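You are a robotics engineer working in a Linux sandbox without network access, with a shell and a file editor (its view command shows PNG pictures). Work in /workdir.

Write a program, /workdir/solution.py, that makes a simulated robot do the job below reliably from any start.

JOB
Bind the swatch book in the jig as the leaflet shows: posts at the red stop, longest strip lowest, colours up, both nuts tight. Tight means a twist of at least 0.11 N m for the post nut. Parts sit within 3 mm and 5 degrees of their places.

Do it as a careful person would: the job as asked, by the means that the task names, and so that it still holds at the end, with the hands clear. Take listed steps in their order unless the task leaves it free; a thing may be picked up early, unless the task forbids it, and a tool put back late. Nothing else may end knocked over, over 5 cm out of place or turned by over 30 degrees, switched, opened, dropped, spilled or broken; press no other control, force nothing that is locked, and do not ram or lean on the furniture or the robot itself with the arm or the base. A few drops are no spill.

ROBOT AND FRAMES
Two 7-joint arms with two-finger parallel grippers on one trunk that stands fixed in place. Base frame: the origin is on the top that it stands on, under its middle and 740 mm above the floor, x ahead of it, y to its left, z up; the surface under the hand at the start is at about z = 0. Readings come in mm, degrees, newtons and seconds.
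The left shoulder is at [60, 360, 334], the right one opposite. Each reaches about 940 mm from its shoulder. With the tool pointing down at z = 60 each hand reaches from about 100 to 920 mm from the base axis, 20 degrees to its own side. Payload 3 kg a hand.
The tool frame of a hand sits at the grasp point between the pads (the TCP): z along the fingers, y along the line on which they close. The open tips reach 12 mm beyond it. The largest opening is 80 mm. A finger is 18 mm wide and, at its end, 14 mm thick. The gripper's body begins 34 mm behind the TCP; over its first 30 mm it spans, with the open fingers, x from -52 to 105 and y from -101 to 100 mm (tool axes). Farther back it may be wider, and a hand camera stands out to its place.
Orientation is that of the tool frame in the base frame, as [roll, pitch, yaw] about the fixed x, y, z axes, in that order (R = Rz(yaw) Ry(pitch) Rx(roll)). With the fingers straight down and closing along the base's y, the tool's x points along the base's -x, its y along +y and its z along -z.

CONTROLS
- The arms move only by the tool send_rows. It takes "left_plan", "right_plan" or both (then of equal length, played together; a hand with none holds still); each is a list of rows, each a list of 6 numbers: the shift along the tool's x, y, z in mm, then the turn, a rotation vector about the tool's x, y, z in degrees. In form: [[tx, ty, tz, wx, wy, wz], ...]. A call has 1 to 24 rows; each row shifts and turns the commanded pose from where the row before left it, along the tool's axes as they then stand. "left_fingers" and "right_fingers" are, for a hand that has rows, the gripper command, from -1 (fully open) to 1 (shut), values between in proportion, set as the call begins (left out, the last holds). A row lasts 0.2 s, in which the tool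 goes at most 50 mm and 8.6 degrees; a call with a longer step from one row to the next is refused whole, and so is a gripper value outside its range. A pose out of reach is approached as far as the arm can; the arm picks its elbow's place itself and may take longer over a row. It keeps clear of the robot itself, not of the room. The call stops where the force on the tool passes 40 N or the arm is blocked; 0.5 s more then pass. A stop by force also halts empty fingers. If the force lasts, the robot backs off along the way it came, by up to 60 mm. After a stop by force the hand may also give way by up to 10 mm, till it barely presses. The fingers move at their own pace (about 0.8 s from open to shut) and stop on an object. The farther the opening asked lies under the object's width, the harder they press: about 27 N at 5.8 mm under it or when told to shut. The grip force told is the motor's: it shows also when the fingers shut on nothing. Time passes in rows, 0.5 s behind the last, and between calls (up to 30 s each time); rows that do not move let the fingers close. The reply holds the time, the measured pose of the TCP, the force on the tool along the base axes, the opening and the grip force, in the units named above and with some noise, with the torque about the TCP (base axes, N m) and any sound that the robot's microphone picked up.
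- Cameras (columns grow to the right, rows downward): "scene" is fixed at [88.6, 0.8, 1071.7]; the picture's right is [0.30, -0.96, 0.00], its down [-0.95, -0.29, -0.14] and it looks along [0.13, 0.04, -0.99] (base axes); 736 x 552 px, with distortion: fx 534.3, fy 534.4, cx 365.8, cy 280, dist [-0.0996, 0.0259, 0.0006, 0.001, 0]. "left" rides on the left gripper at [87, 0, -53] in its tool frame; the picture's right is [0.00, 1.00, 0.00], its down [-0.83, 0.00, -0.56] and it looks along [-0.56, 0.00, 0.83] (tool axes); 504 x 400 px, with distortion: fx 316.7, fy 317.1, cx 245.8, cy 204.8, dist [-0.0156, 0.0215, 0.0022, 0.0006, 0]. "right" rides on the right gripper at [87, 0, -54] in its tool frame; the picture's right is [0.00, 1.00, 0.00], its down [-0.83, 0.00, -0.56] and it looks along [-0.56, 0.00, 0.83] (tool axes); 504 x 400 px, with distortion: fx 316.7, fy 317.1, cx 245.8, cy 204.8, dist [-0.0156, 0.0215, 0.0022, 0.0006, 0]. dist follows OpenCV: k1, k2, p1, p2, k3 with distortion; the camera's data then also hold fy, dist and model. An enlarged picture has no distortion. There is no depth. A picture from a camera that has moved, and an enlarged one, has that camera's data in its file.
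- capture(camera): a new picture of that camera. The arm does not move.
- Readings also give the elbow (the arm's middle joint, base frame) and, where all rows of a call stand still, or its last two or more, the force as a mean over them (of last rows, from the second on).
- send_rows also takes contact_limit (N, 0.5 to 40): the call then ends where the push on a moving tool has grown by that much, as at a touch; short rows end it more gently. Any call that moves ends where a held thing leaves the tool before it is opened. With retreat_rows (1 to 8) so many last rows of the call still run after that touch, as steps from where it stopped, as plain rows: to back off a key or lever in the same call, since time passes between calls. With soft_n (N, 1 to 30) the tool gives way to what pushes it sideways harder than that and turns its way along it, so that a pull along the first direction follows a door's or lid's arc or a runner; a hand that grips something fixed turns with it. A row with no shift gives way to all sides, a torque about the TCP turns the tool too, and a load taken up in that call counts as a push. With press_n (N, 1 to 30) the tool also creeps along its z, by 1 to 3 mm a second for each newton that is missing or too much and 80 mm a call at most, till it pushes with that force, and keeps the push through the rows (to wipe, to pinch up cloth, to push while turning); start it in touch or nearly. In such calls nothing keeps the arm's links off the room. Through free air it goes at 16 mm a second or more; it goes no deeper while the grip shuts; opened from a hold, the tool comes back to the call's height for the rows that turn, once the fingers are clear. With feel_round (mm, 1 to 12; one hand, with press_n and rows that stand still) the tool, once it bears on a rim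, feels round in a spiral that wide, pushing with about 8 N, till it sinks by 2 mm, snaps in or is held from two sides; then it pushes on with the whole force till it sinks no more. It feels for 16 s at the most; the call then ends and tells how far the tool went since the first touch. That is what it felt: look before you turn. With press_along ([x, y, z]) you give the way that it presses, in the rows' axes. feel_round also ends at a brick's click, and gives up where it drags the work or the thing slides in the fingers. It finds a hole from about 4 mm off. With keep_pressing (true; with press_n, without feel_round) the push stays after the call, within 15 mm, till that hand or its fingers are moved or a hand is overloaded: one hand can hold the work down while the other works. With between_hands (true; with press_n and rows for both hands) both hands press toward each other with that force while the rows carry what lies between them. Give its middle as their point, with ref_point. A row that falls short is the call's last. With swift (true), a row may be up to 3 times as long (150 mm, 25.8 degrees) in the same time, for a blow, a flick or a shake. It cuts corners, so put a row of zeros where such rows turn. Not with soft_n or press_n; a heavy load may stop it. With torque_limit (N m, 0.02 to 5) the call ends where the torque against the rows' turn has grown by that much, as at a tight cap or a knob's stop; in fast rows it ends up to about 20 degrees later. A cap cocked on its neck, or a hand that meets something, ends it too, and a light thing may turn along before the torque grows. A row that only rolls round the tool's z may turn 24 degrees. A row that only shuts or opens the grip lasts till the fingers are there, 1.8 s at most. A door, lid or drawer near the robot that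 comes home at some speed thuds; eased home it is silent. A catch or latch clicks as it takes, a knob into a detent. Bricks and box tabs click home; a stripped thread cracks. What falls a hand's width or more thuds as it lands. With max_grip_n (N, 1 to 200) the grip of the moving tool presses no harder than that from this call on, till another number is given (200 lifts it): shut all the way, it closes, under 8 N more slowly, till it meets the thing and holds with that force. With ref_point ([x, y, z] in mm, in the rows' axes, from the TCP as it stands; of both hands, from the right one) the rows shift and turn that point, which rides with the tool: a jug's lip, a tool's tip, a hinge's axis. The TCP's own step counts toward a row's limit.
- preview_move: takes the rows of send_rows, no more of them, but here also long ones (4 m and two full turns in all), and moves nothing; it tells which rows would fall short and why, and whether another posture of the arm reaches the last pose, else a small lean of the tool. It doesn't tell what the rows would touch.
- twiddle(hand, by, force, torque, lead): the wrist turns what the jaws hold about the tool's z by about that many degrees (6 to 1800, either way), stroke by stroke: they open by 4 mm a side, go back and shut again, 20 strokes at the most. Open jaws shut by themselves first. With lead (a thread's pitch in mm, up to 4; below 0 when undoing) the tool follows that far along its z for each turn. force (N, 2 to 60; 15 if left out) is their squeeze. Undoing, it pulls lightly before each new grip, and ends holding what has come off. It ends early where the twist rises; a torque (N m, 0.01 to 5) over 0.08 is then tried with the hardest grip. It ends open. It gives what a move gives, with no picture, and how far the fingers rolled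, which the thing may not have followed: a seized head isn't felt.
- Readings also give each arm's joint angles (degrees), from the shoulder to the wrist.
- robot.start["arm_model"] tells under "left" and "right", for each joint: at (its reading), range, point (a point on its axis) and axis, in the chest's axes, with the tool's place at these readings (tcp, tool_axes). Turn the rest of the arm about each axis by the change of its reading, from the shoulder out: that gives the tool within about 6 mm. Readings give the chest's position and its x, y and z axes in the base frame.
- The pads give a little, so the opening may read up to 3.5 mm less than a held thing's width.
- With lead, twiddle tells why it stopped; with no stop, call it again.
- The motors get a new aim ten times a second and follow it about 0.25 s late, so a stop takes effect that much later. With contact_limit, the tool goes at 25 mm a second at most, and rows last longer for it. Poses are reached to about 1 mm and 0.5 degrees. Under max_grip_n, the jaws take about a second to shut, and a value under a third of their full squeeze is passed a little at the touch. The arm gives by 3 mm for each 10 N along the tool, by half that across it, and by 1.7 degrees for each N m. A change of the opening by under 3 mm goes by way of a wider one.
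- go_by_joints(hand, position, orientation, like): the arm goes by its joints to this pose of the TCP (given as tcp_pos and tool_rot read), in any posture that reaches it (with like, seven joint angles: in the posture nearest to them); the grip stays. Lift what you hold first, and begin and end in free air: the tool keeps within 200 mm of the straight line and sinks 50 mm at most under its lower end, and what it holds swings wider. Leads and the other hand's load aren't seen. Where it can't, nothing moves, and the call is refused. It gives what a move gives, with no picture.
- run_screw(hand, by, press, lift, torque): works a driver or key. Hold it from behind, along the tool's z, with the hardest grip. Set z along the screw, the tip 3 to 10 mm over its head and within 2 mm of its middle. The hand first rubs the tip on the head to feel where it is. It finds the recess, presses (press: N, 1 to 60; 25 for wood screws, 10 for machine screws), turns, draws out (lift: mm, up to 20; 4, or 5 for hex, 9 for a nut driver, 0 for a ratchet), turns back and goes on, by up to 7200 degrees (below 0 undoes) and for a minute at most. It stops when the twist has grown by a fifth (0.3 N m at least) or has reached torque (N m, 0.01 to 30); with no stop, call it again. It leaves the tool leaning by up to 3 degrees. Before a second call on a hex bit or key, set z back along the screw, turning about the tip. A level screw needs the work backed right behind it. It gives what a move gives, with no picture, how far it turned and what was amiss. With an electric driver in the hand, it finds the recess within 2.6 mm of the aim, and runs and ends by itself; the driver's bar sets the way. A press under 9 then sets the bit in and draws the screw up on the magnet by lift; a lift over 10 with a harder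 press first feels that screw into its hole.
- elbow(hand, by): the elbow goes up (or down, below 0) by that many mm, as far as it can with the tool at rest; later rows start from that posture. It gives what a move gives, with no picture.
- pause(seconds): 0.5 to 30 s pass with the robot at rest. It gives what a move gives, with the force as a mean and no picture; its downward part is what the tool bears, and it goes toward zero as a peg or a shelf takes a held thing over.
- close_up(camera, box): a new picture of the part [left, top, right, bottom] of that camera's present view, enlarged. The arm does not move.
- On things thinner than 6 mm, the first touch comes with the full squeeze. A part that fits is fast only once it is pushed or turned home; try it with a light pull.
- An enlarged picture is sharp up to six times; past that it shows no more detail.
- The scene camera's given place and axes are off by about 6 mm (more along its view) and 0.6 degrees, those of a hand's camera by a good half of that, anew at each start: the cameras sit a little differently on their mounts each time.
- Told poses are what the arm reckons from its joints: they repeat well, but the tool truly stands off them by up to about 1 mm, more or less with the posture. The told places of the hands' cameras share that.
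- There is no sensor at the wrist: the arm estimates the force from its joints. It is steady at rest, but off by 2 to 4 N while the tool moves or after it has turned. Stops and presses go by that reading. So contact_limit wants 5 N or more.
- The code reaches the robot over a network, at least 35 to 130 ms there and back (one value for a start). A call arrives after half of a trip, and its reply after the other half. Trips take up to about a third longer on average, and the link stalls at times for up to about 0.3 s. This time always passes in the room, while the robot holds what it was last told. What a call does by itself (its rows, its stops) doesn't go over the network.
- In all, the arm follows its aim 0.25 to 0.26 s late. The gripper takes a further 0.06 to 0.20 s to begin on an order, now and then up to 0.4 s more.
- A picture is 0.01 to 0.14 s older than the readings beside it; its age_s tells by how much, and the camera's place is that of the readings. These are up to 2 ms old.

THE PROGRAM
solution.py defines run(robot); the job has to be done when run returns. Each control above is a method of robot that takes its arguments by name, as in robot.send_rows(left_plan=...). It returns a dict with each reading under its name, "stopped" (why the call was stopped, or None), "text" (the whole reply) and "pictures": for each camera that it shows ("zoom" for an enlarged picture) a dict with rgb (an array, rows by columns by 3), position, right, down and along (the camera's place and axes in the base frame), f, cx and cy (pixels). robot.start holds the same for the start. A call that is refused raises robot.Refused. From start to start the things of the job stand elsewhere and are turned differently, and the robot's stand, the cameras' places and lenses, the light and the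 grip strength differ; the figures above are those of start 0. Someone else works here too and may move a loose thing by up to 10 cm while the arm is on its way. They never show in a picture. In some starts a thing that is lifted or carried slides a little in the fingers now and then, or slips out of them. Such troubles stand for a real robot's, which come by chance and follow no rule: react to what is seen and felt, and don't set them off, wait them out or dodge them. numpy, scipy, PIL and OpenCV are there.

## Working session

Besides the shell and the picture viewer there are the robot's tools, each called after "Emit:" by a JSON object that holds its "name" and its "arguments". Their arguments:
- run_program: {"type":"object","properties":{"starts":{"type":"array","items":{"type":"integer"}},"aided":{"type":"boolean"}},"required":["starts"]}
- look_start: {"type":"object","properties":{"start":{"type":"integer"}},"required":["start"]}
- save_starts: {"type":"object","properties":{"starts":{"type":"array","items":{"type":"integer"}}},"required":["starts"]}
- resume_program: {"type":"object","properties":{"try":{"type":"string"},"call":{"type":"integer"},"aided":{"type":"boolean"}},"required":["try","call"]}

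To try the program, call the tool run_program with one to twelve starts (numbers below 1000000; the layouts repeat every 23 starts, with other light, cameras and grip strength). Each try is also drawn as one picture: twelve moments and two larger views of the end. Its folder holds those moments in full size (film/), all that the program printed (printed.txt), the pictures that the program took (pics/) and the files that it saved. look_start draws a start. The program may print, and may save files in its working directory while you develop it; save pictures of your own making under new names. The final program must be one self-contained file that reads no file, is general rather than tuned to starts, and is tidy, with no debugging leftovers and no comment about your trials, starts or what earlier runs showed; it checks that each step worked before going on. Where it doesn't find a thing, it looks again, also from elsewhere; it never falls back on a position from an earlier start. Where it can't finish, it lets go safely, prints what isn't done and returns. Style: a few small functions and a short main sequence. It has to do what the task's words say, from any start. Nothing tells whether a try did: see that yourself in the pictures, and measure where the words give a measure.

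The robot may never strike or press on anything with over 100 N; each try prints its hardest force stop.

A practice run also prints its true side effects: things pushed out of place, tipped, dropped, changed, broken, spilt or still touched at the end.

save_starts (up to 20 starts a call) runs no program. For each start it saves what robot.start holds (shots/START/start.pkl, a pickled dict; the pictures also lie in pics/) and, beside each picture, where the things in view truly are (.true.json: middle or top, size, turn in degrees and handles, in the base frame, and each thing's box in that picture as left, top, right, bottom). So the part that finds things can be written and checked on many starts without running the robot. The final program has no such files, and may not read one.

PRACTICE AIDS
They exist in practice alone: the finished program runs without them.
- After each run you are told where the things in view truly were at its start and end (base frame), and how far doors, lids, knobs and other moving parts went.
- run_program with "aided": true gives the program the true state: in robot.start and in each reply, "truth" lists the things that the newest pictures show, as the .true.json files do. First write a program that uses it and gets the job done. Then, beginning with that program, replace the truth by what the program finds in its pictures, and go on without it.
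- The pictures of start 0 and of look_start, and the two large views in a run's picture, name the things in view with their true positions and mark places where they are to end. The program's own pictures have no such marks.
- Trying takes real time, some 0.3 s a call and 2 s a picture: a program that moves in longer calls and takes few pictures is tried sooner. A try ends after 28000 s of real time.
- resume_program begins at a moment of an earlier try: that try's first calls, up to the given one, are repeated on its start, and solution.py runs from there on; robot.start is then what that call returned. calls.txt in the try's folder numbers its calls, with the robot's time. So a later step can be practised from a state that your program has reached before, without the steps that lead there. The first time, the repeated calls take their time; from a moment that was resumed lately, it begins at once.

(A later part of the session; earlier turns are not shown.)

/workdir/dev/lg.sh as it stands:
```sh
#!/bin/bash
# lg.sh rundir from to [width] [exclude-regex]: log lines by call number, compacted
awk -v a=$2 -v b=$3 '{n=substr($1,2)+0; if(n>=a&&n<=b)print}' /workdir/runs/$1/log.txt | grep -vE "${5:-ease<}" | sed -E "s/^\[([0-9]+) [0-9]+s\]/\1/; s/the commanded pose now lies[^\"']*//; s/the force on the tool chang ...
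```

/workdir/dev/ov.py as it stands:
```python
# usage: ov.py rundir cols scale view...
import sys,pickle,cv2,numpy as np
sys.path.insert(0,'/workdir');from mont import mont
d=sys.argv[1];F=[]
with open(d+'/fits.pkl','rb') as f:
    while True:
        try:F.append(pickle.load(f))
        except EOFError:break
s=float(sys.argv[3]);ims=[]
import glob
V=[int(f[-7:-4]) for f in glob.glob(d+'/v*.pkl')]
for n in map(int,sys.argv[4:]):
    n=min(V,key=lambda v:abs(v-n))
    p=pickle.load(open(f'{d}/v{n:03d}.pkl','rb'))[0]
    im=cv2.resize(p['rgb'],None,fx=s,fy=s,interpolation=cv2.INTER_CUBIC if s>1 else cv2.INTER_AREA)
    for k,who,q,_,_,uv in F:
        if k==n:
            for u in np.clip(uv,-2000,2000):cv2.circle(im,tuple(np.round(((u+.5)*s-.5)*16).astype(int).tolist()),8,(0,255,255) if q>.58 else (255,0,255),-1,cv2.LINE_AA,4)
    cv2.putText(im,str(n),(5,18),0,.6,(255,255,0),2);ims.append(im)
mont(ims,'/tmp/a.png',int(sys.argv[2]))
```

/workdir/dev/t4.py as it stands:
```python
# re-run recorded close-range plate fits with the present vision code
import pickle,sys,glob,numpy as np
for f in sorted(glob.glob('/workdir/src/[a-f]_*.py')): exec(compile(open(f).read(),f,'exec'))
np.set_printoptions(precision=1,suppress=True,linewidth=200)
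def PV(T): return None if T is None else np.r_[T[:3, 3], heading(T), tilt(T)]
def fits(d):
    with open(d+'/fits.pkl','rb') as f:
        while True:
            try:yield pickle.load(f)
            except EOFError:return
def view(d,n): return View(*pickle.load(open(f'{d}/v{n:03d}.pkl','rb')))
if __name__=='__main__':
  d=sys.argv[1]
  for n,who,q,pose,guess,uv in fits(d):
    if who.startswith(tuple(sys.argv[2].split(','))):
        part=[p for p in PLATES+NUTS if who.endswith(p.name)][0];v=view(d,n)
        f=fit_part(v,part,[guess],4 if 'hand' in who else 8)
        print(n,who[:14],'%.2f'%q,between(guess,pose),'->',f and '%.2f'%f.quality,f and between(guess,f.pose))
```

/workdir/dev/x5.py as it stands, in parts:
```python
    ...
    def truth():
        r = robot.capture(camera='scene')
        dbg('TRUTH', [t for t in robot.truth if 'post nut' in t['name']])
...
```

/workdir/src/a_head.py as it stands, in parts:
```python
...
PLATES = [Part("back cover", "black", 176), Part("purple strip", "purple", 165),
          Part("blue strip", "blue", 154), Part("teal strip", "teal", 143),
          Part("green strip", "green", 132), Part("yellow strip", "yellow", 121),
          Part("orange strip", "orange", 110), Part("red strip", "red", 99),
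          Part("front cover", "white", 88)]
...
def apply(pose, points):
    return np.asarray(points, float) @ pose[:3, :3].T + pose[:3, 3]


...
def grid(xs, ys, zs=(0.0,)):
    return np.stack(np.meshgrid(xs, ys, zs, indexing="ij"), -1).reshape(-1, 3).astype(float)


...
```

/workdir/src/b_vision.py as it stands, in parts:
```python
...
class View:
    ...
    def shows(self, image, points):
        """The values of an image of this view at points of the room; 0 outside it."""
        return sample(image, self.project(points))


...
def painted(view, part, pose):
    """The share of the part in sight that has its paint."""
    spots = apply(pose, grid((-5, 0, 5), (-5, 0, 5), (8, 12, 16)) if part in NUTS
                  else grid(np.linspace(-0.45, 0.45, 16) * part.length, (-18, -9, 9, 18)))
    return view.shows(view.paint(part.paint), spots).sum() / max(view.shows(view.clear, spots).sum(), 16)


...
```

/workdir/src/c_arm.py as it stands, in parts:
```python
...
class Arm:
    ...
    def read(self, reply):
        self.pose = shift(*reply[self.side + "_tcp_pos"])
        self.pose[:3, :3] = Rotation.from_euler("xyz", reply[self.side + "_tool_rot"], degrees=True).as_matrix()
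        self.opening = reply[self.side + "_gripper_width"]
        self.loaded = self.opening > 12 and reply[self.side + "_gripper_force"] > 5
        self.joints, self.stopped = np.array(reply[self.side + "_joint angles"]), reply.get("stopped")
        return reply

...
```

View /tmp/a.png

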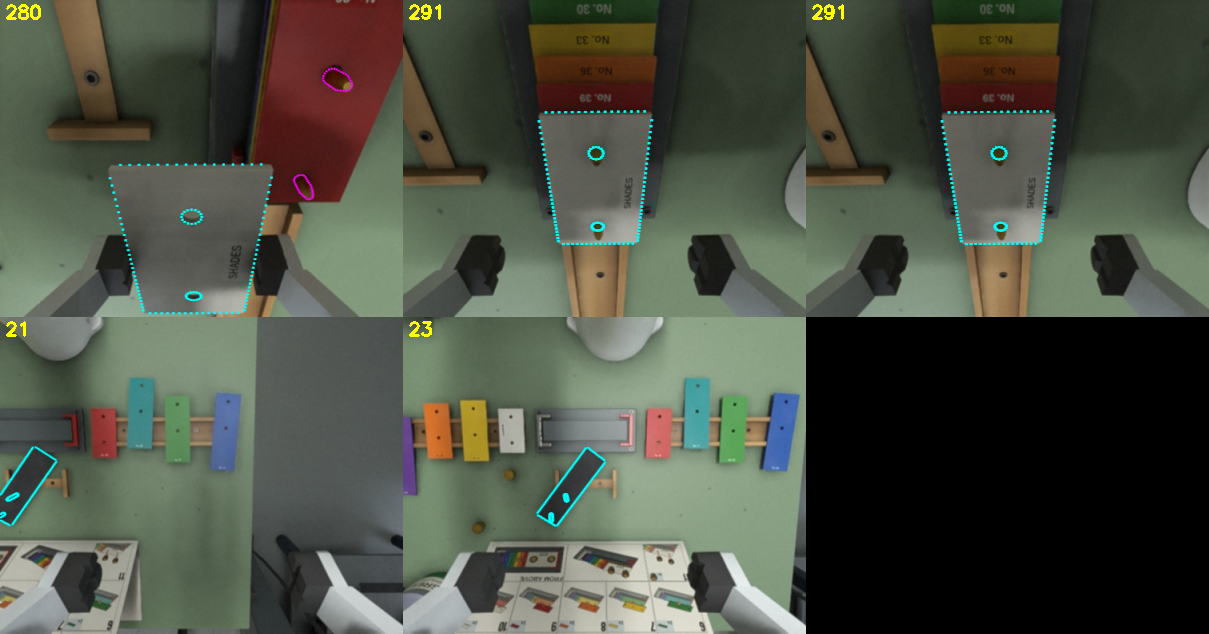

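```bash
cd /workdir && cat > dev/t9.py <<'E'
exec(open('/workdir/dev/t4.py').read().split("if __name__")[0])
from collections import defaultdict
S=defaultdict(list)
for d in sorted(glob.glob('/workdir/runs/01[58]_*')):
    last=None
    for n,who,q,pose,guess,uv in fits(d):
        if who.startswith(('sight','in_hand')) and q>.55 and n!=last and 'nut' not in who:
            part=[p for p in PLATES if who.endswith(p.name)][0];last=n
            if part.paint not in('black','white') and n%4: continue
            v=view(d,n);pts=apply(pose,grid(np.linspace(-0.45, 0.45, 16) * part.length, (-18, -9, 9, 18)));ok=v.shows(v.clear,pts)>.9
            if ok.sum()<8:continue
            h=v.shows(v.hsv,pts)[ok];S[part.paint].append((painted(v,part,pose),d[-10:],n,who[:5],round(q,2),np.percentile(h[:,0],(20,80)).round(),np.percentile(h[:,1],(20,80)).round(2).tolist(),np.percentile(h[:,2],(20,80)).round(2).tolist()))
for k,l in S.items():
    l.sort(key=lambda r:r[0]);print(k,len(l))
    for r in l[:7 if k in('black','white') else 2]:print('   %.2f'%r[0],*r[1:])
E
python dev/t9.py
```

```text
black 75
   0.58 018_start2 19 sight 0.71 [ 15. 276.] [0.02, 0.05] [0.31, 0.73]
   0.58 018_start2 13 sight 0.74 [ 27. 277.] [0.02, 0.05] [0.32, 0.72]
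   0.60 015_start2 12 sight 0.92 [ 43. 256.] [0.02, 0.04] [0.32, 0.68]
   0.61 015_start6 61 sight 0.72 [ 19. 139.] [0.02, 0.06] [0.38, 0.75]
   0.61 018_start3 24 in_ha 0.78 [ 51. 257.] [0.02, 0.05] [0.46, 0.74]
   0.63 015_start3 23 in_ha 0.76 [ 40. 258.] [0.02, 0.04] [0.45, 0.73]
   0.64 015_start0 13 sight 0.82 [ 60. 266.] [0.02, 0.05] [0.45, 0.67]
purple 24
   0.73 015_start3 80 in_ha 0.85 [253. 267.] [0.16, 0.41] [0.84, 1.6]
   0.81 018_start8 72 in_ha 0.92 [268. 271.] [0.23, 0.45] [0.73, 1.03]
red 10
   0.65 015_start0 296 in_ha 0.58 [-14.   1.] [0.22, 0.61] [0.75, 1.34]
   0.67 015_start6 360 in_ha 0.75 [1. 3.] [0.29, 0.59] [0.92, 1.39]
white 46
   0.21 018_start2 280 in_ha 0.85 [35. 43.] [0.06, 0.09] [0.74, 1.15]
   0.31 018_start2 286 in_ha 0.88 [36. 46.] [0.06, 0.09] [0.86, 1.23]
   0.49 015_start0 323 in_ha 0.76 [56. 64.] [0.05, 0.09] [0.9, 1.73]
   0.53 015_start4 302 in_ha 0.83 [52. 59.] [0.06, 0.08] [0.94, 1.48]
   0.55 018_start2 291 sight 0.79 [36. 44.] [0.07, 0.1] [1.08, 1.41]
   0.62 015_start0 329 in_ha 0.93 [57. 69.] [0.05, 0.09] [1.08, 1.7]
   0.64 018_start2 278 in_ha 0.87 [37. 43.] [0.07, 0.1] [1.07, 1.51]
blue 26
   0.88 015_start3 104 in_ha 0.83 [222. 224.] [0.42, 0.59] [0.93, 1.37]
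   0.93 018_start3 128 in_ha 0.85 [222. 224.] [0.41, 0.6] [1.03, 1.39]
teal 17
   0.73 015_start6 244 in_ha 0.85 [178. 181.] [0.18, 0.55] [0.87, 1.26]
   0.79 015_start4 152 in_ha 0.97 [180. 183.] [0.27, 0.58] [0.82, 1.14]
yellow 10
   0.58 018_start7 248 in_ha 1.0 [43. 46.] [0.35, 0.67] [1.58, 2.52]
   0.67 015_start6 292 in_ha 0.94 [44. 46.] [0.41, 0.74] [1.08, 1.69]
green 15
   0.42 018_start2 168 in_ha 0.95 [114. 116.] [0.5, 0.54] [0.51, 0.73]
   0.72 015_start6 268 in_ha 0.79 [111. 115.] [0.19, 0.47] [0.82, 1.08]
orange 14
   0.60 015_start6 328 in_ha 0.71 [18. 22.] [0.36, 0.71] [1.07, 1.55]
   0.61 018_start6 236 in_ha 0.72 [17. 21.] [0.36, 0.7] [1.16, 1.75]
```

```bash
cd /workdir && dev/lg.sh 018_start3 419 425 250 'ease<|search<|swing'; dev/lg.sh 018_start3 436 456 200 'ease<|swing|pick<'; grep -E '^(423|439|449|455) ' runs/018_start3/truth.txt | grep -oE "^[0-9]+|\('post[^)]*\)" | tr '\n' ' '; echo; echo START4; dev/lg.sh 018_start4 358 426 260 'ease<|swing|pick<'; grep -E '^(39.|40.|41.) ' runs/018_start4/truth.txt | grep -oE "^[0-9]+|\('post[^)]*\)" | tr '\n' ' '
```

```text
419 pick<fetch l [368.6 143.4 46.2] [-179.9 -0.1 90.0] w 23.0 q [60 33 -33 129 -141 -28 86] [] 
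420 FIT in_hand first nut view 420 [368.55 143.84 30.29 -0. 0.22] q 0.88 moved [0.46 0.24 0.27 -0. 0. -0. ]
420 >> pick left-1 first nut -> [0.41 -0.02 15.91 -90. 179.64]
421 glide<travel l [312.0 301.5 90.4] [179.9 -0.1 60.7] w 0.0 q [50 13 -45 152 -154 -21 42] [ 'stopped in row 9 (left hand): the held thing left the tool; the commanded pose is now the measured one'] STOP
421 >> look_at_book left-1 first nut -> None
422 deliver l [312.1 301.1 90.3] [179.9 -0.1 60.6] w 80.0 q [51 13 -45 152 -154 -21 42] [] 
423 FIT find_part first nut view 423 [354.39 202.55 0.17 -0. 0.01] q 0.61 moved [-0.61 -7.45 0.17 0. -0.01 -0. ]
423 FIT find_part first nut view 423 [345.58 222.83 20.58 -32.89 89.99] q 0.55 moved [-9.42 2.83 11.58 25.76 87.29 -25.76]
423 FIT find_part first nut view 423 [288.41 366.16 42.69 94.56 89.99] q 0.55 moved [-1.59 -11.34 11.69 -72.62 67.06 72.63]
424 glide<change_posture l [218.6 553.1 126.0] [-179.9 0.1 128.7] w 80.0 q [24 13 -84 154 -150 -28 42] [] 
436 FIT find_part first nut view 428 [367.07 383.59 11.59 14.7 89.99] q 0.55 moved [-10.43 -6.41 11.59 -11.54 89.46 11.54]
436 FIT find_part first nut view 428 [377.13 363.85 11.55 -83.54 90. ] q 0.55 moved [-0.37 18.85 11.55 64.5 72.22 -64.5 ]
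436 FIT find_part first nut view 428 [282.48 346.66 11.6 91.44 90. ] q 0.70 moved [-2.52 -13.34 11.6 -70.34 68.6 70.34]
436 FIT find_part first nut view 428 [249.94 346.7 11.59 84.78 90. ] q 0.67 moved [-0.06 -13.3 11.59 -65.43 71.67 65.42]
436 FIT find_part first nut view 430 [440.52 202.91 -0.04 -0. 0.01] q 1.00 moved [-1.98 2.91 -0.04 -0.01 -0.01 -0. ]
436 FIT find_part first nut view 430 [352.99 180.95 11.61 87.39 90. ] q 0.88 moved [0.49 -14.05 11.61 -67.35 70.5 67.35]
436 FIT find_part first nut view 430 [376.76 358.3 11.59 -90.32 90. ] q 0.60 moved [-0.74 13.3 11.59 69.52 69.13 -69.52]
436 FIT find_part first nut view 430 [292.29 379.22 11.61 178.46 90.01] q 0.80 moved [9.79 4.22 11.61 -126.51 1.7 126.5 ]
436 FIT find_part first nut view 430 [250.53 391.57 11.59 -88.29 90.01] q 0.80 moved [0.53 16.57 11.59 68.02 70.09 -68.01]
436 FIT find_part first nut view 434 [444.79 204.63 -0.03 -0. 0.01] q 0.92 moved [-2.71 -2.87 -0.03 0.01 -0. -0. ]
436 FIT find_part first nut view 434 [356.91 182.99 11.56 92.3 90. ] q 0.77 moved [-0.59 -14.51 11.56 -70.98 68.18 70.98]
436 FIT find_part first nut view 434 [295.88 386.09 11.54 178.89 90. ] q 0.72 moved [10.88 -6.41 11.54 -126.73 1.22 126.72]
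436 FIT find_part first nut view 434 [394.19 448.86 11.64 -144.56 90. ] q 0.71 moved [14.19 8.86 11.64 107. 34.19 -107. ]
436 FIT find_part first nut view 434 [266.78 385.81 11.53 179.2 90. ] q 0.78 moved [14.28 -6.69 11.53 -126.88 0.89 126.87]
436 FIT find_part first nut view 434 [207.45 -202.28 -0.03 -0. 0. ] q 0.63 moved [-0.05 2.72 -0.03 -0. -0. -0. ]
436 FIT find_part first nut view 436 [206.8 -212.35 11.6 97.75 90. ] q 0.70 moved [-0.7 -12.35 11.6 -74.95 65.44 74.95]
436 FIT find_part first nut view 436 [554.04 -479.82 0.04 -0. 0. ] q 0.71 moved [4.04 0.18 0.04 0. 0. -0. ]
436 FIT find_part first nut view 436 [207.01 -512.32 -0.02 0. 0. ] q 0.63 moved [-0.49 2.68 -0.02 0. 0. 0. ]
436 FIT find_part first nut view 436 [196.73 -244.23 -0. -0. 0. ] q 0.67 moved [1.73 -1.73 -0. -0. -0. -0. ]
436 FIT find_part first nut view 436 [208.37 -542.73 11.56 -98.31 90. ] q 0.67 moved [0.87 12.27 11.56 75.36 65.15 -75.36]
436 >> choose first nut -> (76.0 left0 (11.7 180 0 -5 23.4 12))
437 glide<travel r [241.5 -672.3 301.3] [-179.8 0.0 120.3] w 79.7 q [-11 -45 -46 152 -34 66 28] [] 
438 glide<travel l [353.8 197.1 88.9] [179.9 -0.1 87.2] w 80.0 q [-13 -1 42 167 2 13 -65] [] 
439 FIT sight first nut view 439 [354.77 182.08 11.88 89.53 89.99] q 0.80 moved [1.25 -10.46 11.87 -68.94 69.5 68.94]
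439 >> choose first nut -> (73.5 left0 (11.7 180 0 -5 23.4 12))
441 FIT sight first nut view 441 [354.76 181.78 12.4 90.22 90.01] q 0.83 moved [-0.11 -11.9 12.13 -69.45 69.18 69.44]
447 fingers<pick l [355.0 197.5 17.7] [-180.0 -0.1 90.4] w 22.7 q [7 19 9 159 -55 4 -19] [] 
449 FIT in_hand first nut view 449 [355.01 182.66 42.69 89.35 90.01] q 0.85 moved [-0.39 -0.24 0.78 0.96 0. 0. ]
449 >> pick left0 first nut -> [-14.94 -0.12 4.88 -178.85 89.89]
449 >> tipping left0 first nut -> None
449 >> tip_over left0 first nut -> None
449 >> free_spot left0 first nut -> [360. 200. 0. 90. 0.]
450 glide<travel l [359.9 198.4 23.9] [-179.9 0.3 91.1] w 22.7 q [1 18 15 159 -54 5 -20] [] 
451 set_down<deliver l [359.4 198.9 17.4] [180.0 -0.2 91.1] w 22.7 q [4 20 12 158 -57 5 -17] {cl8} [ "stopped in row 4 (left hand): LIMIT; "] STOP
452 fingers<let_go l [359.4 198.9 17.4] [180.0 -0.2 91.1] w 31.7 q [4 20 11 158 -57 5 -17] [] 
453 let_go<set_down l [360.0 198.8 90.0] [180.0 -0.2 91.1] w 31.7 q [-25 0 54 166 1 14 -61] [] 
453 >> set_down left0 first nut -> None
454 deliver l [360.1 198.8 90.0] [180.0 -0.2 91.1] w 80.0 q [-25 0 54 166 1 14 -61] [] 
455 FIT sight first nut view 455 [359.64 183.69 11.92 90.37 90. ] q 0.85 moved [-0.36 -16.31 11.92 -69.55 69.1 69.56]
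455 >> choose first nut -> (73.5 left0 (11.7 180 0 -5 23.4 12))
456 glide<travel l [359.4 200.1 89.9] [-180.0 -0.2 90.6] w 80.0 q [-25 -1 54 167 1 14 -62] [] 
423 ('post24.0', [442.0, 203.0, 12.0], -119.0, 0) ('post24.0', [355.0, 193.0, 12.0], 1.0, 90) 439 ('post24.0', [442.0, 203.0, 12.0], -119.0, 0) ('post24.0', [355.0, 193.0, 12.0], 1.0, 90) 449 ('post24.0', [442.0, 203.0, 12.0], -119.0, 0) ('post24.0', [355.0, 194.0, 42.0], 1.0, 90) 455 ('post24.0', [442.0, 203.0, 12.0], -119.0, 0) ('post24.0', [360.0, 195.0, 12.0], 1.0, 90) 
START4
358 fingers<pick l [429.7 171.4 18.0] [-179.8 0.1 -179.8] w 23.2 q [32 22 -3 150 9 7 20] 
360 FIT in_hand second nut view 360 [429.25 171.59 30.41 0. 0.01] q 0.80 moved [-0.58 0.09 0.47 0. -0. 0. ]
360 >> pick left0 second nut -> [0.08 -0.05 17.19 0.2 179.78]
361 glide<change_posture l [286.6 89.5 134.9] [-180.0 -0.2 143.0] w 23.2 q [47 -9 4 165 1 24 12] 
367 glide<travel l [285.9 402.5 92.1] [-179.7 0.2 -38.0] w 23.2 q [-52 9 49 156 157 -19 -19] 
368 glide<travel l [269.6 410.3 85.7] [179.9 0.3 -30.0] w 23.2 q [-52 9 46 158 158 -17 -15] 
369 FIT in_hand second nut view 369 [269.53 410.38 68.38 149.8 0.35] q 0.86 moved [0.09 -0.01 -0.13 -0. -0.01 -0. ]
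369 FIT note_book view 369 [271.23 300.36 18.87 89.89 0.01] q 0.77 moved [1.13 0.75 -0.13 -0. 0.01 -0.02]
369 >> look_at_book left1 second nut -> [-0.02 -0.07 17.32 0.2 179.79]
374 screw_on<deliver l [271.2 320.2 68.2] [-179.8 0.2 -29.9] w 22.8 q [-17 11 39 160 148 -14 22] {cl8} ["stopped in row 6 (left hand): LIMIT; "] STOP
376 screw_on<deliver l [271.1 320.0 76.0] [-179.8 0.2 -29.9] w 22.8 q [-22 10 43 159 152 -15 17] 
381 screw_on<deliver l [271.2 320.4 68.0] [-179.8 0.2 -29.9] w 22.8 q [-17 11 39 160 148 -14 22] {cl8} ["stopped in row 5 (left hand): LIMIT; "] STOP
383 screw_on<deliver l [270.9 320.5 76.4] [-179.8 0.2 -29.9] w 22.8 q [-23 10 43 159 152 -15 17] 
388 screw_on<deliver l [269.7 320.4 68.1] [-179.4 0.2 -29.9] w 22.8 q [-16 11 38 160 148 -14 24] {cl8} ["stopped in row 6 (left hand): LIMIT; "] STOP
390 screw_on<deliver l [269.2 320.8 75.3] [-179.4 0.2 -29.9] w 22.8 q [-21 10 42 160 151 -15 19] 
395 screw_on<deliver l [273.8 320.1 65.6] [-179.5 0.1 -29.9] w 22.8 q [-14 12 36 160 146 -13 25] {cl8} ["stopped in row 7 (left hand): LIMIT; "] STOP
397 turn_tight<screw_on l [270.5 319.9 65.3] [-179.6 -0.8 20.2] w 0.0 q [-5 10 26 159 154 -12 66] {'by': 720 'force': 15 'torque': 0.16 'lead': 1.0} ['fingers rolled: 311.0' 'strokes: 3' 'stopped: the grip shut on nothing'] STOP
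397 >> turn_tight left1 second nut -> None
397 >> screw_on left1 second nut -> True
398 let_go<deliver l [270.5 320.7 90.2] [-179.6 -0.8 20.1] w 0.0 q [-20 6 37 159 165 -17 52] 
399 deliver l [270.6 320.7 89.9] [-179.6 -0.8 20.2] w 80.0 q [-20 6 37 159 165 -17 51] 
400 FIT find_part second nut view 400 [246.5 389.12 11.9 -115.71 90. ] q 0.57 moved [1.5 11.62 11.9 87.75 55.15 -87.75]
400 FIT find_part second nut view 400 [217.22 303. 31.53 36.32 90. ] q 0.65 moved [-12.78 -7. 11.53 -28.44 86.7 28.44]
400 FIT find_part second nut view 400 [253.49 305.46 54.67 113.58 90.01] q 0.78 moved [5.99 -12.04 11.67 -86.27 56.47 86.25]
400 >> choose second nut -> (1090.6 left1 (11.7 180 -20 -5 23.4 0))
401 glide<travel l [247.4 319.7 89.9] [-180.0 0.1 -6.5] w 80.0 q [-41 5 59 162 164 -16 27] 
402 FIT sight second nut view 402 [253.16 305.22 54.91 113.38 89.99] q 0.68 moved [4.31 -10.87 11.84 -86.12 56.59 86.13]
402 >> choose second nut -> (1090.8 left1 (11.7 180 -20 -5 23.4 0))
402 >> choose second nut -> (1090.8 left1 (11.7 180 -20 -5 23.4 0))
402 >> choose second nut -> (1090.8 left1 (11.7 180 -20 -5 23.4 0))
402 >> choose second nut -> (1102.7 left1 (11.7 180 0 -5 23.4 12))
402 >> choose second nut -> (1102.7 left1 (11.7 180 0 -5 23.4 12))
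402 >> choose second nut -> (1090.8 left1 (11.7 180 -20 -5 23.4 0))
402 >> choose second nut -> (1090.8 left1 (11.7 180 -20 -5 23.4 0))
402 >> choose second nut -> (1090.8 left1 (11.7 180 -20 -5 23.4 0))
402 >> choose second nut -> (1090.8 left1 (11.7 180 -20 -5 23.4 0))
402 >> choose second nut -> (1090.8 left1 (11.7 180 -20 -5 23.4 0))
402 >> choose second nut -> (1102.8 left1 (11.7 180 0 -5 23.4 12))
402 >> choose second nut -> (1102.8 left1 (11.7 180 0 -5 23.4 12))
402 >> choose second nut -> (1102.8 left1 (11.7 180 0 -5 23.4 12))
402 >> choose second nut -> (1102.8 left1 (11.7 180 0 -5 23.4 12))
402 >> choose second nut -> (123.6 left1 (11.7 0 0 -5 23.4 35))
402 >> choose second nut -> (1090.8 left1 (11.7 180 -20 -5 23.4 0))
402 >> choose second nut -> (1090.8 left1 (11.7 180 -20 -5 23.4 0))
402 >> clearing second nut -> (second nut [14.11 -14.17 0. -0. 0. ])
403 glide<travel l [246.4 319.7 88.7] [179.9 0.2 -6.3] w 16.0 q [-40 5 59 163 164 -16 28] 
404 slide<make_room l [246.7 320.0 78.9] [-179.8 -0.2 -6.7] w 16.0 q [-31 7 53 164 155 -13 40] {cl6} ["stopped in row 7 (left hand): LIMIT; "] STOP
405 slide<make_room l [260.4 305.7 78.1] [-179.7 -0.1 -6.7] w 16.8 q [-24 9 50 161 151 -15 47] {'press_n': 7} 
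406 slide<make_room l [260.1 305.0 85.9] [-179.7 -0.3 -6.8] w 16.0 q [-30 8 54 161 156 -16 41] ['stopped in row 1 (left hand): the held thing left the tool; the commanded pose is now the measured one'] STOP
406 >> slide second nut -> None
406 >> make_room second nut -> None
406 >> choose second nut -> (123.5 left1 (11.7 0 0 -5 23.4 35))
407 glide<travel l [261.5 306.0 89.3] [-179.9 0.3 -66.8] w 79.6 q [-48 11 76 162 143 -19 -3] 
408 FIT sight second nut view 408 [265.74 291.74 55.01 115.92 89.99] q 0.63 moved [3.07 -9.96 11.7 -87.89 55.01 87.9 ]
408 >> choose second nut -> (1091.2 left1 (11.7 180 -20 -5 23.4 0))
409 glide<travel l [258.3 305.7 90.8] [-179.9 -0.1 -49.1] w 79.6 q [-47 9 73 162 150 -18 6] 
410 FIT sight second nut view 410 [265.78 291.71 55.54 117.47 89.98] q 0.68 moved [5.12 -10.46 12.12 -88.96 54.01 88.99]
410 >> choose second nut -> (1091.1 left1 (11.7 180 -20 -5 23.4 0))
410 >> choose second nut -> (1091.1 left1 (11.7 180 -20 -5 23.4 0))
410 >> choose second nut -> (1103.1 left1 (11.7 180 0 -5 23.4 12))
410 >> choose second nut -> (1103.1 left1 (11.7 180 0 -5 23.4 12))
410 >> choose second nut -> (107.3 left1 (11.7 0 0 -5 23.4 35))
410 >> choose second nut -> (100.0 left1 (11.7 0 0 -5 23.4 35))
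410 >> choose second nut -> (99.9 left1 (11.7 0 0 -5 23.4 35))
410 >> choose second nut -> (101.4 left1 (11.7 0 0 -5 23.4 35))
410 >> choose second nut -> (1091.1 left1 (11.7 180 -20 -5 23.4 0))
410 >> clearing second nut -> (second nut [7.06 -7.09 0. -0. 0. ])
411 glide<travel l [258.4 305.6 88.9] [179.8 -0.2 -47.6] w 16.4 q [-46 10 72 162 149 -17 7] 
412 slide<make_room l [258.4 305.8 77.4] [179.9 -0.1 -47.3] w 16.8 q [-35 11 63 163 142 -15 18] {cl6} ["stopped in row 8 (left hand): LIMIT; "] STOP
413 slide<make_room l [264.8 298.4 77.5] [180.0 0.1 -47.3] w 16.8 q [-32 12 61 162 141 -16 20] {'press_n': 7} 
414 slide<make_room l [264.9 298.7 88.4] [180.0 0.1 -47.3] w 16.0 q [-40 11 68 161 147 -18 12] 
414 >> slide second nut -> None
414 >> make_room second nut -> None
414 >> choose second nut -> (100.0 left1 (11.7 0 0 -5 23.4 35))
415 glide<travel l [266.0 298.8 89.9] [179.9 0.0 -62.6] w 79.6 q [-45 12 74 161 143 -19 1] 
416 FIT find_part second nut view 416 [178.78 298.85 11.56 10.85 90. ] q 0.73 moved [-11.22 -3.65 11.56 -8.52 89.71 8.52]
416 FIT find_part second nut view 416 [269.02 425.41 11.54 -170.25 90. ] q 0.60 moved [11.52 5.41 11.54 122.19 10.42 -122.18]
416 FIT find_part second nut view 416 [270.04 372.3 43.68 0. 0. ] q 0.87 moved [-2.46 12.3 0.68 -0. -0. 0. ]
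416 FIT find_part second nut view 416 [295.48 413.21 54.57 178.38 90. ] q 0.58 moved [15.48 -1.79 11.57 -126.46 1.79 126.46]
416 FIT find_part second nut view 416 [280.15 381.85 54.59 -172.59 90. ] q 0.57 moved [10.15 -0.65 11.59 123.45 7.99 -123.45]
416 >> choose second nut -> (1090.5 left1 (11.7 180 -20 -5 23.4 0))
417 glide<travel l [237.9 286.6 89.9] [-179.8 0.1 -160.6] w 79.6 q [-55 14 94 168 131 -19 -74] ["SHORT: row 15 (row 15: the arm would meet the robot's body; short by 8.0 mm and 2.0 degrees)"] 
418 glide<travel l [238.1 286.5 90.1] [-179.9 0.0 -160.4] w 79.6 q [-55 15 94 168 131 -19 -74] 
420 glide<travel l [235.4 287.9 89.8] [-179.9 0.0 -160.9] w 79.6 q [-52 10 87 166 145 -17 -92] ["SHORT: row 2 (row 2: the arm would meet the robot's body; short by 20.0 mm and 4.0 degrees)"] 
421 glide<travel l [235.5 287.8 89.8] [-179.9 0.0 -160.9] w 79.6 q [-52 10 87 166 145 -17 -92] 
423 glide<travel l [235.5 287.8 89.8] [-179.9 0.0 -160.9] w 79.6 q [-52 10 87 166 145 -17 -92] ["SHORT: row 2 (row 2: the arm would meet the robot's body; short by 22.0 mm and 4.0 degrees)"] 
423 >> make_room second nut -> None
423 >> choose second nut -> (1091.3 left1 (11.7 180 -20 -5 23.4 0))
424 glide<travel l [235.5 287.8 89.8] [-179.9 0.0 -160.9] w 79.6 q [-52 10 87 166 145 -17 -92] ["SHORT: row 2 (row 2: the arm would meet the robot's body; short by 22.0 mm and 4.0 degrees)"] 
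425 glide<travel l [235.5 287.8 89.8] [-179.9 0.0 -160.9] w 79.6 q [-52 10 87 166 145 -17 -92] 
396 ('post24.0', [269.0, 323.0, 61.0], -93.0, 51) ('post24.0', [269.0, 371.0, 55.0], -74.0, 0) 400 ('post24.0', [249.0, 316.0, 55.0], 23.0, 90) ('post24.0', [270.0, 372.0, 55.0], -74.0, 0) 402 ('post24.0', [249.0, 316.0, 55.0], 23.0, 90) ('post24.0', [270.0, 372.0, 55.0], -74.0, 0) 408 ('post24.0', [260.0, 302.0, 55.0], 26.0, 90) ('post24.0', [270.0, 372.0, 55.0], -74.0, 0) 410 ('post24.0', [260.0, 302.0, 55.0], 26.0, 90) ('post24.0', [270.0, 372.0, 55.0], -74.0, 0) 416 ('post24.0', [191.0, 301.0, 12.0], 100.0, 90) ('post24.0', [270.0, 372.0, 55.0], -74.0, 0) 
```

```bash
cd /workdir && for d in 015_start0 018_start4 018_start6 018_start7; do echo $d; dev/lg.sh $d 300 420 200 'ease<|swing|pick<|glide|choose|find_part|sight|fingers<|let_go' | grep -E 'screw_on<.*cl8|look_at_book.*nut|note_book|turn_tight<|in_hand.*nut' | sed -E 's/ q \[[^]]*\]//; s/\{.by.*lead.: 1.0\}//; s/moved.*//' | tail -19; done;  python dev/ov.py runs/018_start4 3 0.9 369 375 389
```

```text
015_start0
348 FIT in_hand first nut view 348 [204.17 42.51 68.81 -149.8 0.32] q 0.88 
348 FIT note_book view 348 [269.25 0.27 18.86 90.19 0. ] q 0.70 
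348 >> look_at_book left0 first nut -> [0.81 -0.06 16.99 30.1 0.15]
354 FIT in_hand first nut view 354 [268.93 71.99 48.52 -149.9 0.1 ] q 0.83 
355 turn_tight<screw_on l [269.2 72.1 65.0] [-180.0 0.7 59.6] w 37.3  ['fingers rolled: 720.0' 'strokes: 6'] 
356 turn_tight<screw_on l [269.7 72.5 63.1] [179.6 0.4 59.1] w 36.2  ['fingers rolled: 720.0' 'strokes: 6'] 
357 turn_tight<screw_on l [269.7 73.0 63.1] [179.2 1.0 58.6] w 37.3  ['fingers rolled: 720.0' 'strokes: 6'] 
358 turn_tight<screw_on l [270.0 72.7 63.0] [179.2 0.7 46.2] w 37.5  ['fingers rolled: 2.0' 'strokes: 2' 'stopped: the twis
374 FIT in_hand second nut view 374 [371.39 -264.8 30.05 -0. 0.01] q 0.86 
376 FIT in_hand second nut view 376 [303.62 -8.47 66.31 90.4 0.1 ] q 0.83 
376 FIT note_book view 376 [269.75 0.4 19.13 90.1 0.01] q 0.53 
376 >> look_at_book left0 second nut -> [0.38 0.07 18.19 -90. 0.2 ]
382 FIT in_hand second nut view 382 [269.74 20.41 48.5 89.8 0.2 ] q 0.80 
383 turn_tight<screw_on l [269.4 21.0 64.8] [179.7 0.6 -1.0] w 36.2  ['fingers rolled: 720.0' 'strokes: 5'] 
384 turn_tight<screw_on l [269.3 20.5 63.5] [179.9 1.0 -1.6] w 37.3  ['fingers rolled: 720.0' 'strokes: 6'] 
385 turn_tight<screw_on l [269.4 20.6 61.8] [-179.8 1.1 -2.3] w 37.0  ['fingers rolled: 720.0' 'strokes: 6'] 
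386 turn_tight<screw_on l [269.0 20.1 61.6] [-179.8 0.9 -15.3] w 36.2  ['fingers rolled: 2.0' 'strokes: 2' 'stopped: the t
393 turn_tight<try_nut l [269.7 72.3 60.9] [-180.0 0.0 -39.2] w 37.5  ['fingers rolled: 2.0' 'strokes: 2' 'stopped: the twist
397 turn_tight<try_nut l [270.4 19.3 60.8] [-179.9 -0.1 -43.0] w 37.3  ['fingers rolled: 2.0' 'strokes: 2' 'stopped: the tw
018_start4
323 FIT in_hand first nut view 323 [383.98 124.48 30.91 0. 0.01] q 0.65 
332 FIT in_hand first nut view 332 [268.68 410.32 69.78 119.8 0.29] q 0.88 
332 FIT note_book view 332 [271.98 299.23 19.13 89.91 0. ] q 0.67 
332 >> look_at_book left1 first nut -> [0.34 -0.01 15.42 30.1 179.59]
337 screw_on<deliver l [271.6 371.1 64.3] [-179.7 -0.3 -30.3] w 23.2 {cl8} ["stopped in row 7 (left hand): LIMIT; "] STOP
338 FIT in_hand first nut view 338 [272.14 370.83 49. 119.6 0.31] q 0.88 
339 turn_tight<screw_on l [271.3 371.2 65.5] [-179.9 0.1 -20.6] w 37.2  ['fingers rolled: 720.0' 'strokes: 6'] 
340 turn_tight<screw_on l [271.0 371.9 63.8] [-179.2 0.1 -20.0] w 37.2  ['fingers rolled: 720.0' 'strokes: 7'] 
341 turn_tight<screw_on l [271.7 372.2 65.0] [179.4 -0.3 159.5] w 37.2  ['fingers rolled: 720.0' 'strokes: 5'] 
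342 turn_tight<screw_on l [272.0 372.2 64.8] [179.5 -0.1 155.6] w 37.2  ['fingers rolled: 27.0' 'strokes: 2' 'stopped: 
360 FIT in_hand second nut view 360 [429.25 171.59 30.41 0. 0.01] q 0.80 
369 FIT in_hand second nut view 369 [269.53 410.38 68.38 149.8 0.35] q 0.86 
369 FIT note_book view 369 [271.23 300.36 18.87 89.89 0.01] q 0.77 
369 >> look_at_book left1 second nut -> [-0.02 -0.07 17.32 0.2 179.79]
374 screw_on<deliver l [271.2 320.2 68.2] [-179.8 0.2 -29.9] w 22.8 {cl8} ["stopped in row 6 (left hand): LIMIT; "] STOP
381 screw_on<deliver l [271.2 320.4 68.0] [-179.8 0.2 -29.9] w 22.8 {cl8} ["stopped in row 5 (left hand): LIMIT; "] STOP
388 screw_on<deliver l [269.7 320.4 68.1] [-179.4 0.2 -29.9] w 22.8 {cl8} ["stopped in row 6 (left hand): LIMIT; "] STOP
395 screw_on<deliver l [273.8 320.1 65.6] [-179.5 0.1 -29.9] w 22.8 {cl8} ["stopped in row 7 (left hand): LIMIT; "] STOP
397 turn_tight<screw_on l [270.5 319.9 65.3] [-179.6 -0.8 20.2] w 0.0  ['fingers rolled: 311.0' 'strokes: 3' 'stopped: the
018_start6
339 turn_tight<screw_on l [270.2 372.0 55.9] [-180.0 0.2 -135.1] w 36.5  ['fingers rolled: 420.0' 'strokes: 7'] 
357 FIT in_hand second nut view 357 [450.3 119.63 30.84 -0. 0.1 ] q 0.74 
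365 FIT in_hand second nut view 365 [301.06 404.4 68.22 120.1 0.1 ] q 0.79 
365 FIT note_book view 365 [271.15 301.36 19.05 90.25 0.01] q 0.67 
365 >> look_at_book left1 second nut -> [-0.73 -0.26 16.28 -0.1 179.72]
370 screw_on<deliver l [271.5 321.2 69.5] [179.7 -0.3 -59.8] w 22.9 {cl8} ["stopped in row 5 (left hand): LIMIT; "] STOP
371 FIT in_hand second nut view 371 [271.33 321.76 53.23 120.3 0.15] q 0.76 
377 screw_on<deliver l [271.7 320.3 69.5] [179.9 -0.2 -59.8] w 22.9 {cl8} ["stopped in row 4 (left hand): LIMIT; "] STOP
378 FIT in_hand second nut view 378 [271.63 320.82 53.3 120.3 0.09] q 0.79 
384 screw_on<deliver l [270.4 320.1 64.8] [-180.0 -0.2 -59.9] w 22.9 {cl8} ["stopped in row 7 (left hand): LIMIT; "] STOP
385 FIT in_hand second nut view 385 [270.32 320.55 48.62 120.2 0.19] q 0.79 
386 turn_tight<screw_on l [269.9 319.0 63.2] [-179.5 -0.5 120.0] w 36.4  ['fingers rolled: 720.0' 'strokes: 5'] 
387 turn_tight<screw_on l [269.6 320.8 62.5] [-179.6 -0.7 119.1] w 37.3  ['fingers rolled: 720.0' 'strokes: 5'] 
388 turn_tight<screw_on l [269.8 319.4 60.9] [179.4 -0.9 117.6] w 36.2  ['fingers rolled: 720.0' 'strokes: 5'] 
389 turn_tight<screw_on l [269.8 319.6 61.5] [179.7 -1.3 101.1] w 36.2  ['fingers rolled: 2.0' 'strokes: 2' 'stopped: th
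396 turn_tight<try_nut l [268.4 371.8 59.4] [-179.9 -0.4 -11.6] w 37.3  ['fingers rolled: 212.0' 'strokes: 4' 'stopped: t
400 turn_tight<try_nut l [271.5 320.4 60.0] [-179.9 -0.1 -9.1] w 36.2  ['fingers rolled: 2.0' 'strokes: 2' 'stopped: the 
404 turn_tight<try_nut l [270.8 372.4 60.4] [179.9 -0.3 -12.8] w 37.3  ['fingers rolled: 2.0' 'strokes: 2' 'stopped: the 
408 turn_tight<try_nut l [270.9 320.4 59.7] [179.9 0.1 -12.8] w 37.3  ['fingers rolled: 2.0' 'strokes: 2' 'stopped: the t
018_start7
303 FIT note_book view 303 [270.68 298.46 18.77 90.06 0.01] q 0.43 
334 FIT note_book view 334 [271.6 298.41 18.85 89.96 0.01] q 0.40 
368 FIT in_hand first nut view 368 [409.28 151.96 30.51 0. 0.09] q 0.82 
377 FIT in_hand first nut view 377 [267.36 410.39 66.23 120.3 0.14] q 0.82 
377 FIT note_book view 377 [271.04 299.16 19.1 90.02 0. ] q 0.66 
377 >> look_at_book left1 first nut -> [-0.58 -0.05 17.47 30. 179.63]
382 screw_on<deliver l [271.5 371.6 66.1] [-179.5 -0.2 -30.3] w 22.8 {cl8} ["stopped in row 7 (left hand): LIMIT; "] STOP
383 FIT in_hand first nut view 383 [271.29 371.94 48.7 119.7 0.19] q 0.79 
384 turn_tight<screw_on l [270.3 372.1 69.6] [-179.7 -0.5 -29.1] w 37.0  ['fingers rolled: 720.0' 'strokes: 6'] 
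385 turn_tight<screw_on l [270.3 372.3 71.9] [-180.0 -0.4 -30.5] w 37.0  ['fingers rolled: 720.0' 'strokes: 6'] 
386 turn_tight<screw_on l [269.9 372.2 71.6] [179.9 -0.8 -31.1] w 36.0  ['fingers rolled: 720.0' 'strokes: 6'] 
387 turn_tight<screw_on l [270.1 371.4 71.6] [-179.8 -0.5 -34.9] w 36.0  ['fingers rolled: 49.0' 'strokes: 2' 'stopped: t
402 FIT in_hand second nut view 402 [360.52 168.47 30.07 0. 0.03] q 0.86 
404 FIT in_hand second nut view 404 [267.79 409.98 67.62 0.5 0.17] q 0.86 
404 FIT note_book view 404 [271.67 299.58 18.94 89.97 0.01] q 0.57 
404 >> look_at_book left1 second nut -> [-0.1 -0.12 17.58 149.6 179.93]
409 screw_on<deliver l [272.1 319.8 67.2] [179.8 -0.1 -30.4] w 22.8 {cl8} ["stopped in row 7 (left hand): LIMIT; "] STOP
411 turn_tight<screw_on l [271.8 319.5 65.9] [-179.9 0.2 -111.1] w 0.0  ['fingers rolled: 260.0' 'strokes: 2' 'stopped: 
```

View /tmp/a.png

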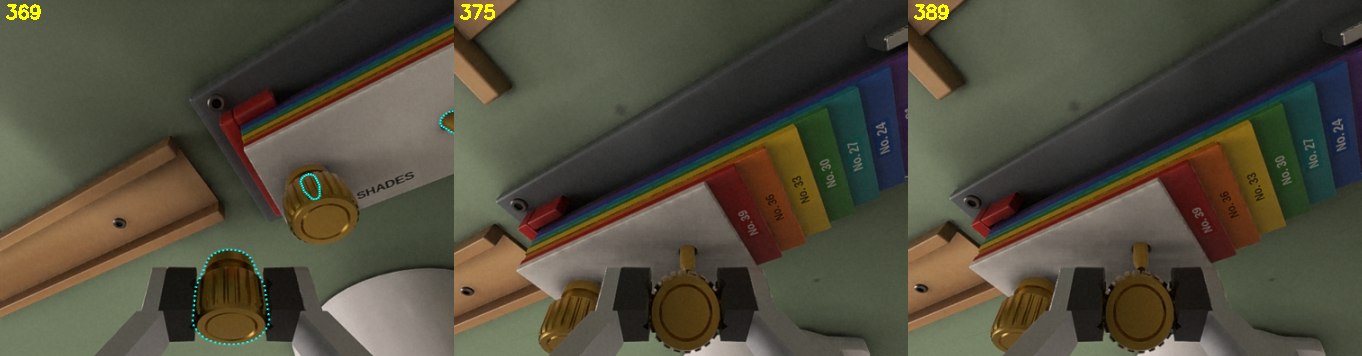

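```bash
cd /workdir && cat > dev/tr.sh <<'E'
#!/bin/bash
# tr.sh rundir from to name-regex
awk -v a=$2 -v b=$3 '$1>=a&&$1<=b' /workdir/runs/$1/truth.txt | grep -oE "^[0-9]+|\('($4)[^)]*\)" | tr '\n' ' ' | sed -E "s/\.0//g; s/[,']//g"; echo
E
chmod +x dev/tr.sh; dev/tr.sh 018_start4 360 397 post; dev/tr.sh 018_start7 400 415 post; dev/tr.sh 018_start6 320 390 post; grep -E '^\[(37[0-4]|337) ' runs/018_start4/log.txt | cut -c1-140;  grep -E '^\[(40[5-9]) ' runs/018_start7/log.txt | cut -c1-140; dev/lg.sh 018_start6 326 340 200 'choose|find_part'; grep -E '^\[(370|377|384) ' runs/018_start6/log.txt | cut -c1-140; python dev/ov.py runs/018_start7 3 0.9 383 404 410
```

```text
360 (post24 [430 171 42] 143 0) (post24 [271 373 55] -74 0) 369 (post24 [269 410 79] -67 0) (post24 [271 373 55] -74 0) 375 (post24 [266 323 64] -93 51) (post24 [269 371 55] -74 0) 382 (post24 [266 323 64] -93 51) (post24 [269 371 55] -74 0) 389 (post24 [265 323 64] -93 51) (post24 [269 371 55] -74 0) 396 (post24 [269 323 61] -93 51) (post24 [269 371 55] -74 0) 
402 (post24 [271 371 55] 174 0) (post24 [360 169 41] 136 0) 404 (post24 [271 371 55] 174 0) (post24 [268 410 79] 136 0) 410 (post24 [270 371 55] 175 0) (post24 [268 323 63] 114 48) 414 (post24 [271 372 55] 174 0) (post24 [281 346 55] 31 90) 
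329 (post24 [450 120 12] -175 0) (post24 [270 280 79] 145 0) 335 (post24 [450 120 12] -175 0) (post24 [271 371 60] 145 0) 342 (post24 [450 120 12] -175 0) (post24 [271 372 56] -18 0) 347 (post24 [450 120 12] -175 0) (post24 [271 372 56] -18 0) 349 (post24 [450 120 12] -175 0) (post24 [271 372 56] -18 0) 357 (post24 [450 120 42] -175 0) (post24 [271 372 56] -18 0) 365 (post24 [301 404 80] -56 0) (post24 [271 372 56] -18 0) 371 (post24 [271 322 64] -56 0) (post24 [269 372 56] -17 0) 378 (post24 [272 321 65] -56 0) (post24 [269 372 56] -17 0) 385 (post24 [270 321 60] -56 0) (post24 [270 373 56] -17 0) 
[337 535s]    screw_on<deliver l [271.6, 371.1, 64.3] [-179.7, -0.3, -30.3] F [-2.0, 1.3, 2.8] w 23.2 q [-26, 11, 35, 160, 148, -12, 9] {'co
[370 744s]    ease<screw_on l [271.2, 321.1, 79.7] [-179.8, 0.3, -29.9] F [-1.0, 0.3, 0.1] w 22.8 q [-25, 9, 44, 159, 154, -16, 14]   
[371 745s]    ease<screw_on l [271.3, 319.6, 77.4] [-179.9, -0.3, -29.9] F [-1.9, -0.1, 1.9] w 22.8 q [-24, 9, 44, 159, 154, -15, 15]   
[372 746s]    ease<screw_on l [270.6, 320.1, 75.1] [-179.3, 0.2, -29.9] F [-2.5, 0.1, 0.6] w 22.8 q [-20, 10, 41, 160, 151, -15, 19]   
[373 747s]    ease<screw_on l [272.1, 320.5, 72.7] [-179.9, 0.3, -29.9] F [-4.0, 1.0, -0.7] w 22.8 q [-20, 11, 41, 159, 151, -15, 19]   
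[374 749s]    screw_on<deliver l [271.2, 320.2, 68.2] [-179.8, 0.2, -29.9] F [4.4, -0.7, 2.8] w 22.8 q [-17, 11, 39, 160, 148, -14, 22] {'co
[405 822s]    ease<screw_on l [271.5, 319.5, 80.3] [179.8, 0.2, -30.8] F [-0.3, 0.3, -1.2] w 22.8 q [-37, 11, 59, 160, 146, -17, 24]   
[406 823s]    ease<screw_on l [271.7, 319.6, 77.5] [179.8, -0.4, -30.4] F [-0.2, 0.3, -0.7] w 22.8 q [-35, 11, 57, 161, 144, -16, 26]   
[407 824s]    ease<screw_on l [271.7, 319.9, 75.7] [-179.7, 0.5, -30.3] F [-1.0, -0.9, -0.1] w 22.8 q [-32, 12, 55, 161, 142, -16, 29]   
[408 825s]    ease<screw_on l [271.9, 318.5, 73.1] [179.8, -0.1, -30.3] F [-0.8, 0.1, 1.0] w 22.8 q [-31, 12, 54, 161, 142, -15, 29]   
[409 827s]    screw_on<deliver l [272.1, 319.8, 67.2] [179.8, -0.1, -30.4] F [0.0, -2.8, -0.8] w 22.8 q [-27, 12, 50, 161, 138, -14, 33] {'c
326 swing<change_posture l [218.2 96.1 110.0] [169.1 2.8 26.7] w 23.0 q [110 10 -68 156 -125 -19 18] 
327 swing<change_posture l [222.4 169.2 125.6] [-179.9 -0.2 28.8] w 23.0 q [125 15 -85 154 -148 -28 40] 
328 glide<travel l [269.0 280.0 84.0] [179.7 0.4 30.2] w 23.0 q [73 13 -65 160 -140 -19 0] 
329 FIT in_hand first nut view 329 [269.63 280.56 67.23 150. 0.37] q 0.79 moved [-0.12 -0.4 0.05 0. -0. -0. ]
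329 FIT note_book view 329 [270.66 299.48 19.14 90.19 0. ] q 0.67 moved [0.42 1.09 0.14 -0. -0. 0.03]
329 >> look_at_book left-1 first nut -> [0.95 -0.26 16.76 60.2 179.87]
330 ease<screw_on l [269.6 370.5 80.2] [-179.9 0.2 30.6] w 23.0 q [48 11 -64 162 -143 -17 -20] 
331 ease<screw_on l [269.7 370.6 76.9] [179.7 -0.1 30.6] w 23.0 q [45 11 -61 162 -141 -16 -24] 
332 ease<screw_on l [269.8 370.5 74.7] [-179.8 0.2 30.1] w 23.0 q [44 12 -60 162 -140 -16 -24] 
333 ease<screw_on l [269.6 370.8 73.6] [179.7 0.0 30.6] w 23.0 q [42 11 -59 163 -139 -15 -26] 
334 screw_on<deliver l [270.3 371.0 65.5] [179.8 0.1 30.2] w 23.0 q [34 12 -53 163 -134 -13 -33] {cl8} ["stopped in row 8 (left hand): LIMIT; "] STOP
335 FIT in_hand first nut view 335 [271.23 371.58 48.98 150. 0.11] q 0.74 moved [-0.23 -0.07 0.25 0. -0. -0. ]
336 turn_tight<screw_on l [269.9 372.4 63.1] [179.7 -0.1 -141.1] w 37.6 q [9 11 -18 158 -165 -12 -164] {'by': 720 'force': 15 'torque': 0.16 'lead': 1.0} ['fingers rolled: 710.0' 'strokes: 8'] 
337 turn_tight<screw_on l [269.0 372.7 61.0] [179.5 -0.2 -143.2] w 37.4 q [9 11 -17 158 -165 -12 -166] {'by': 720 'force': 15 'torque': 0.16 'lead': 1.0} ['fingers rolled: 420.0' 'strokes: 7'] 
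338 turn_tight<screw_on l [269.2 371.0 58.2] [179.8 -0.1 -134.4] w 37.3 q [6 12 -15 158 -165 -11 -158] {'by': 720 'force': 15 'torque': 0.16 'lead': 1.0} ['fingers rolled: 410.0' 'strokes: 7'] 
339 turn_tight<screw_on l [270.2 372.0 55.9] [-180.0 0.2 -135.1] w 36.5 q [5 12 -14 158 -165 -10 -158] {'by': 720 'force': 15 'torque': 0.16 'lead': 1.0} ['fingers rolled: 420.0' 'strokes: 7'] 
339 >> turn_tight left-1 first nut -> None
339 >> screw_on left-1 first nut -> True
340 let_go<deliver l [270.3 372.0 90.6] [-180.0 0.1 -135.1] w 36.5 q [36 6 -45 159 -165 -17 -158] 
[370 785s]    screw_on<deliver l [271.5, 321.2, 69.5] [179.7, -0.3, -59.8] F [1.0, -0.2, 0.4] w 22.9 q [-23, 11, 44, 160, 148, -14, -8] {'co
[377 790s]    screw_on<deliver l [271.7, 320.3, 69.5] [179.9, -0.2, -59.8] F [0.9, 0.3, -0.1] w 22.9 q [-22, 11, 44, 160, 147, -14, -7] {'co
[384 796s]    screw_on<deliver l [270.4, 320.1, 64.8] [-180.0, -0.2, -59.9] F [-0.8, 0.3, 4.1] w 22.9 q [-18, 12, 40, 160, 145, -13, -3] {'c
```

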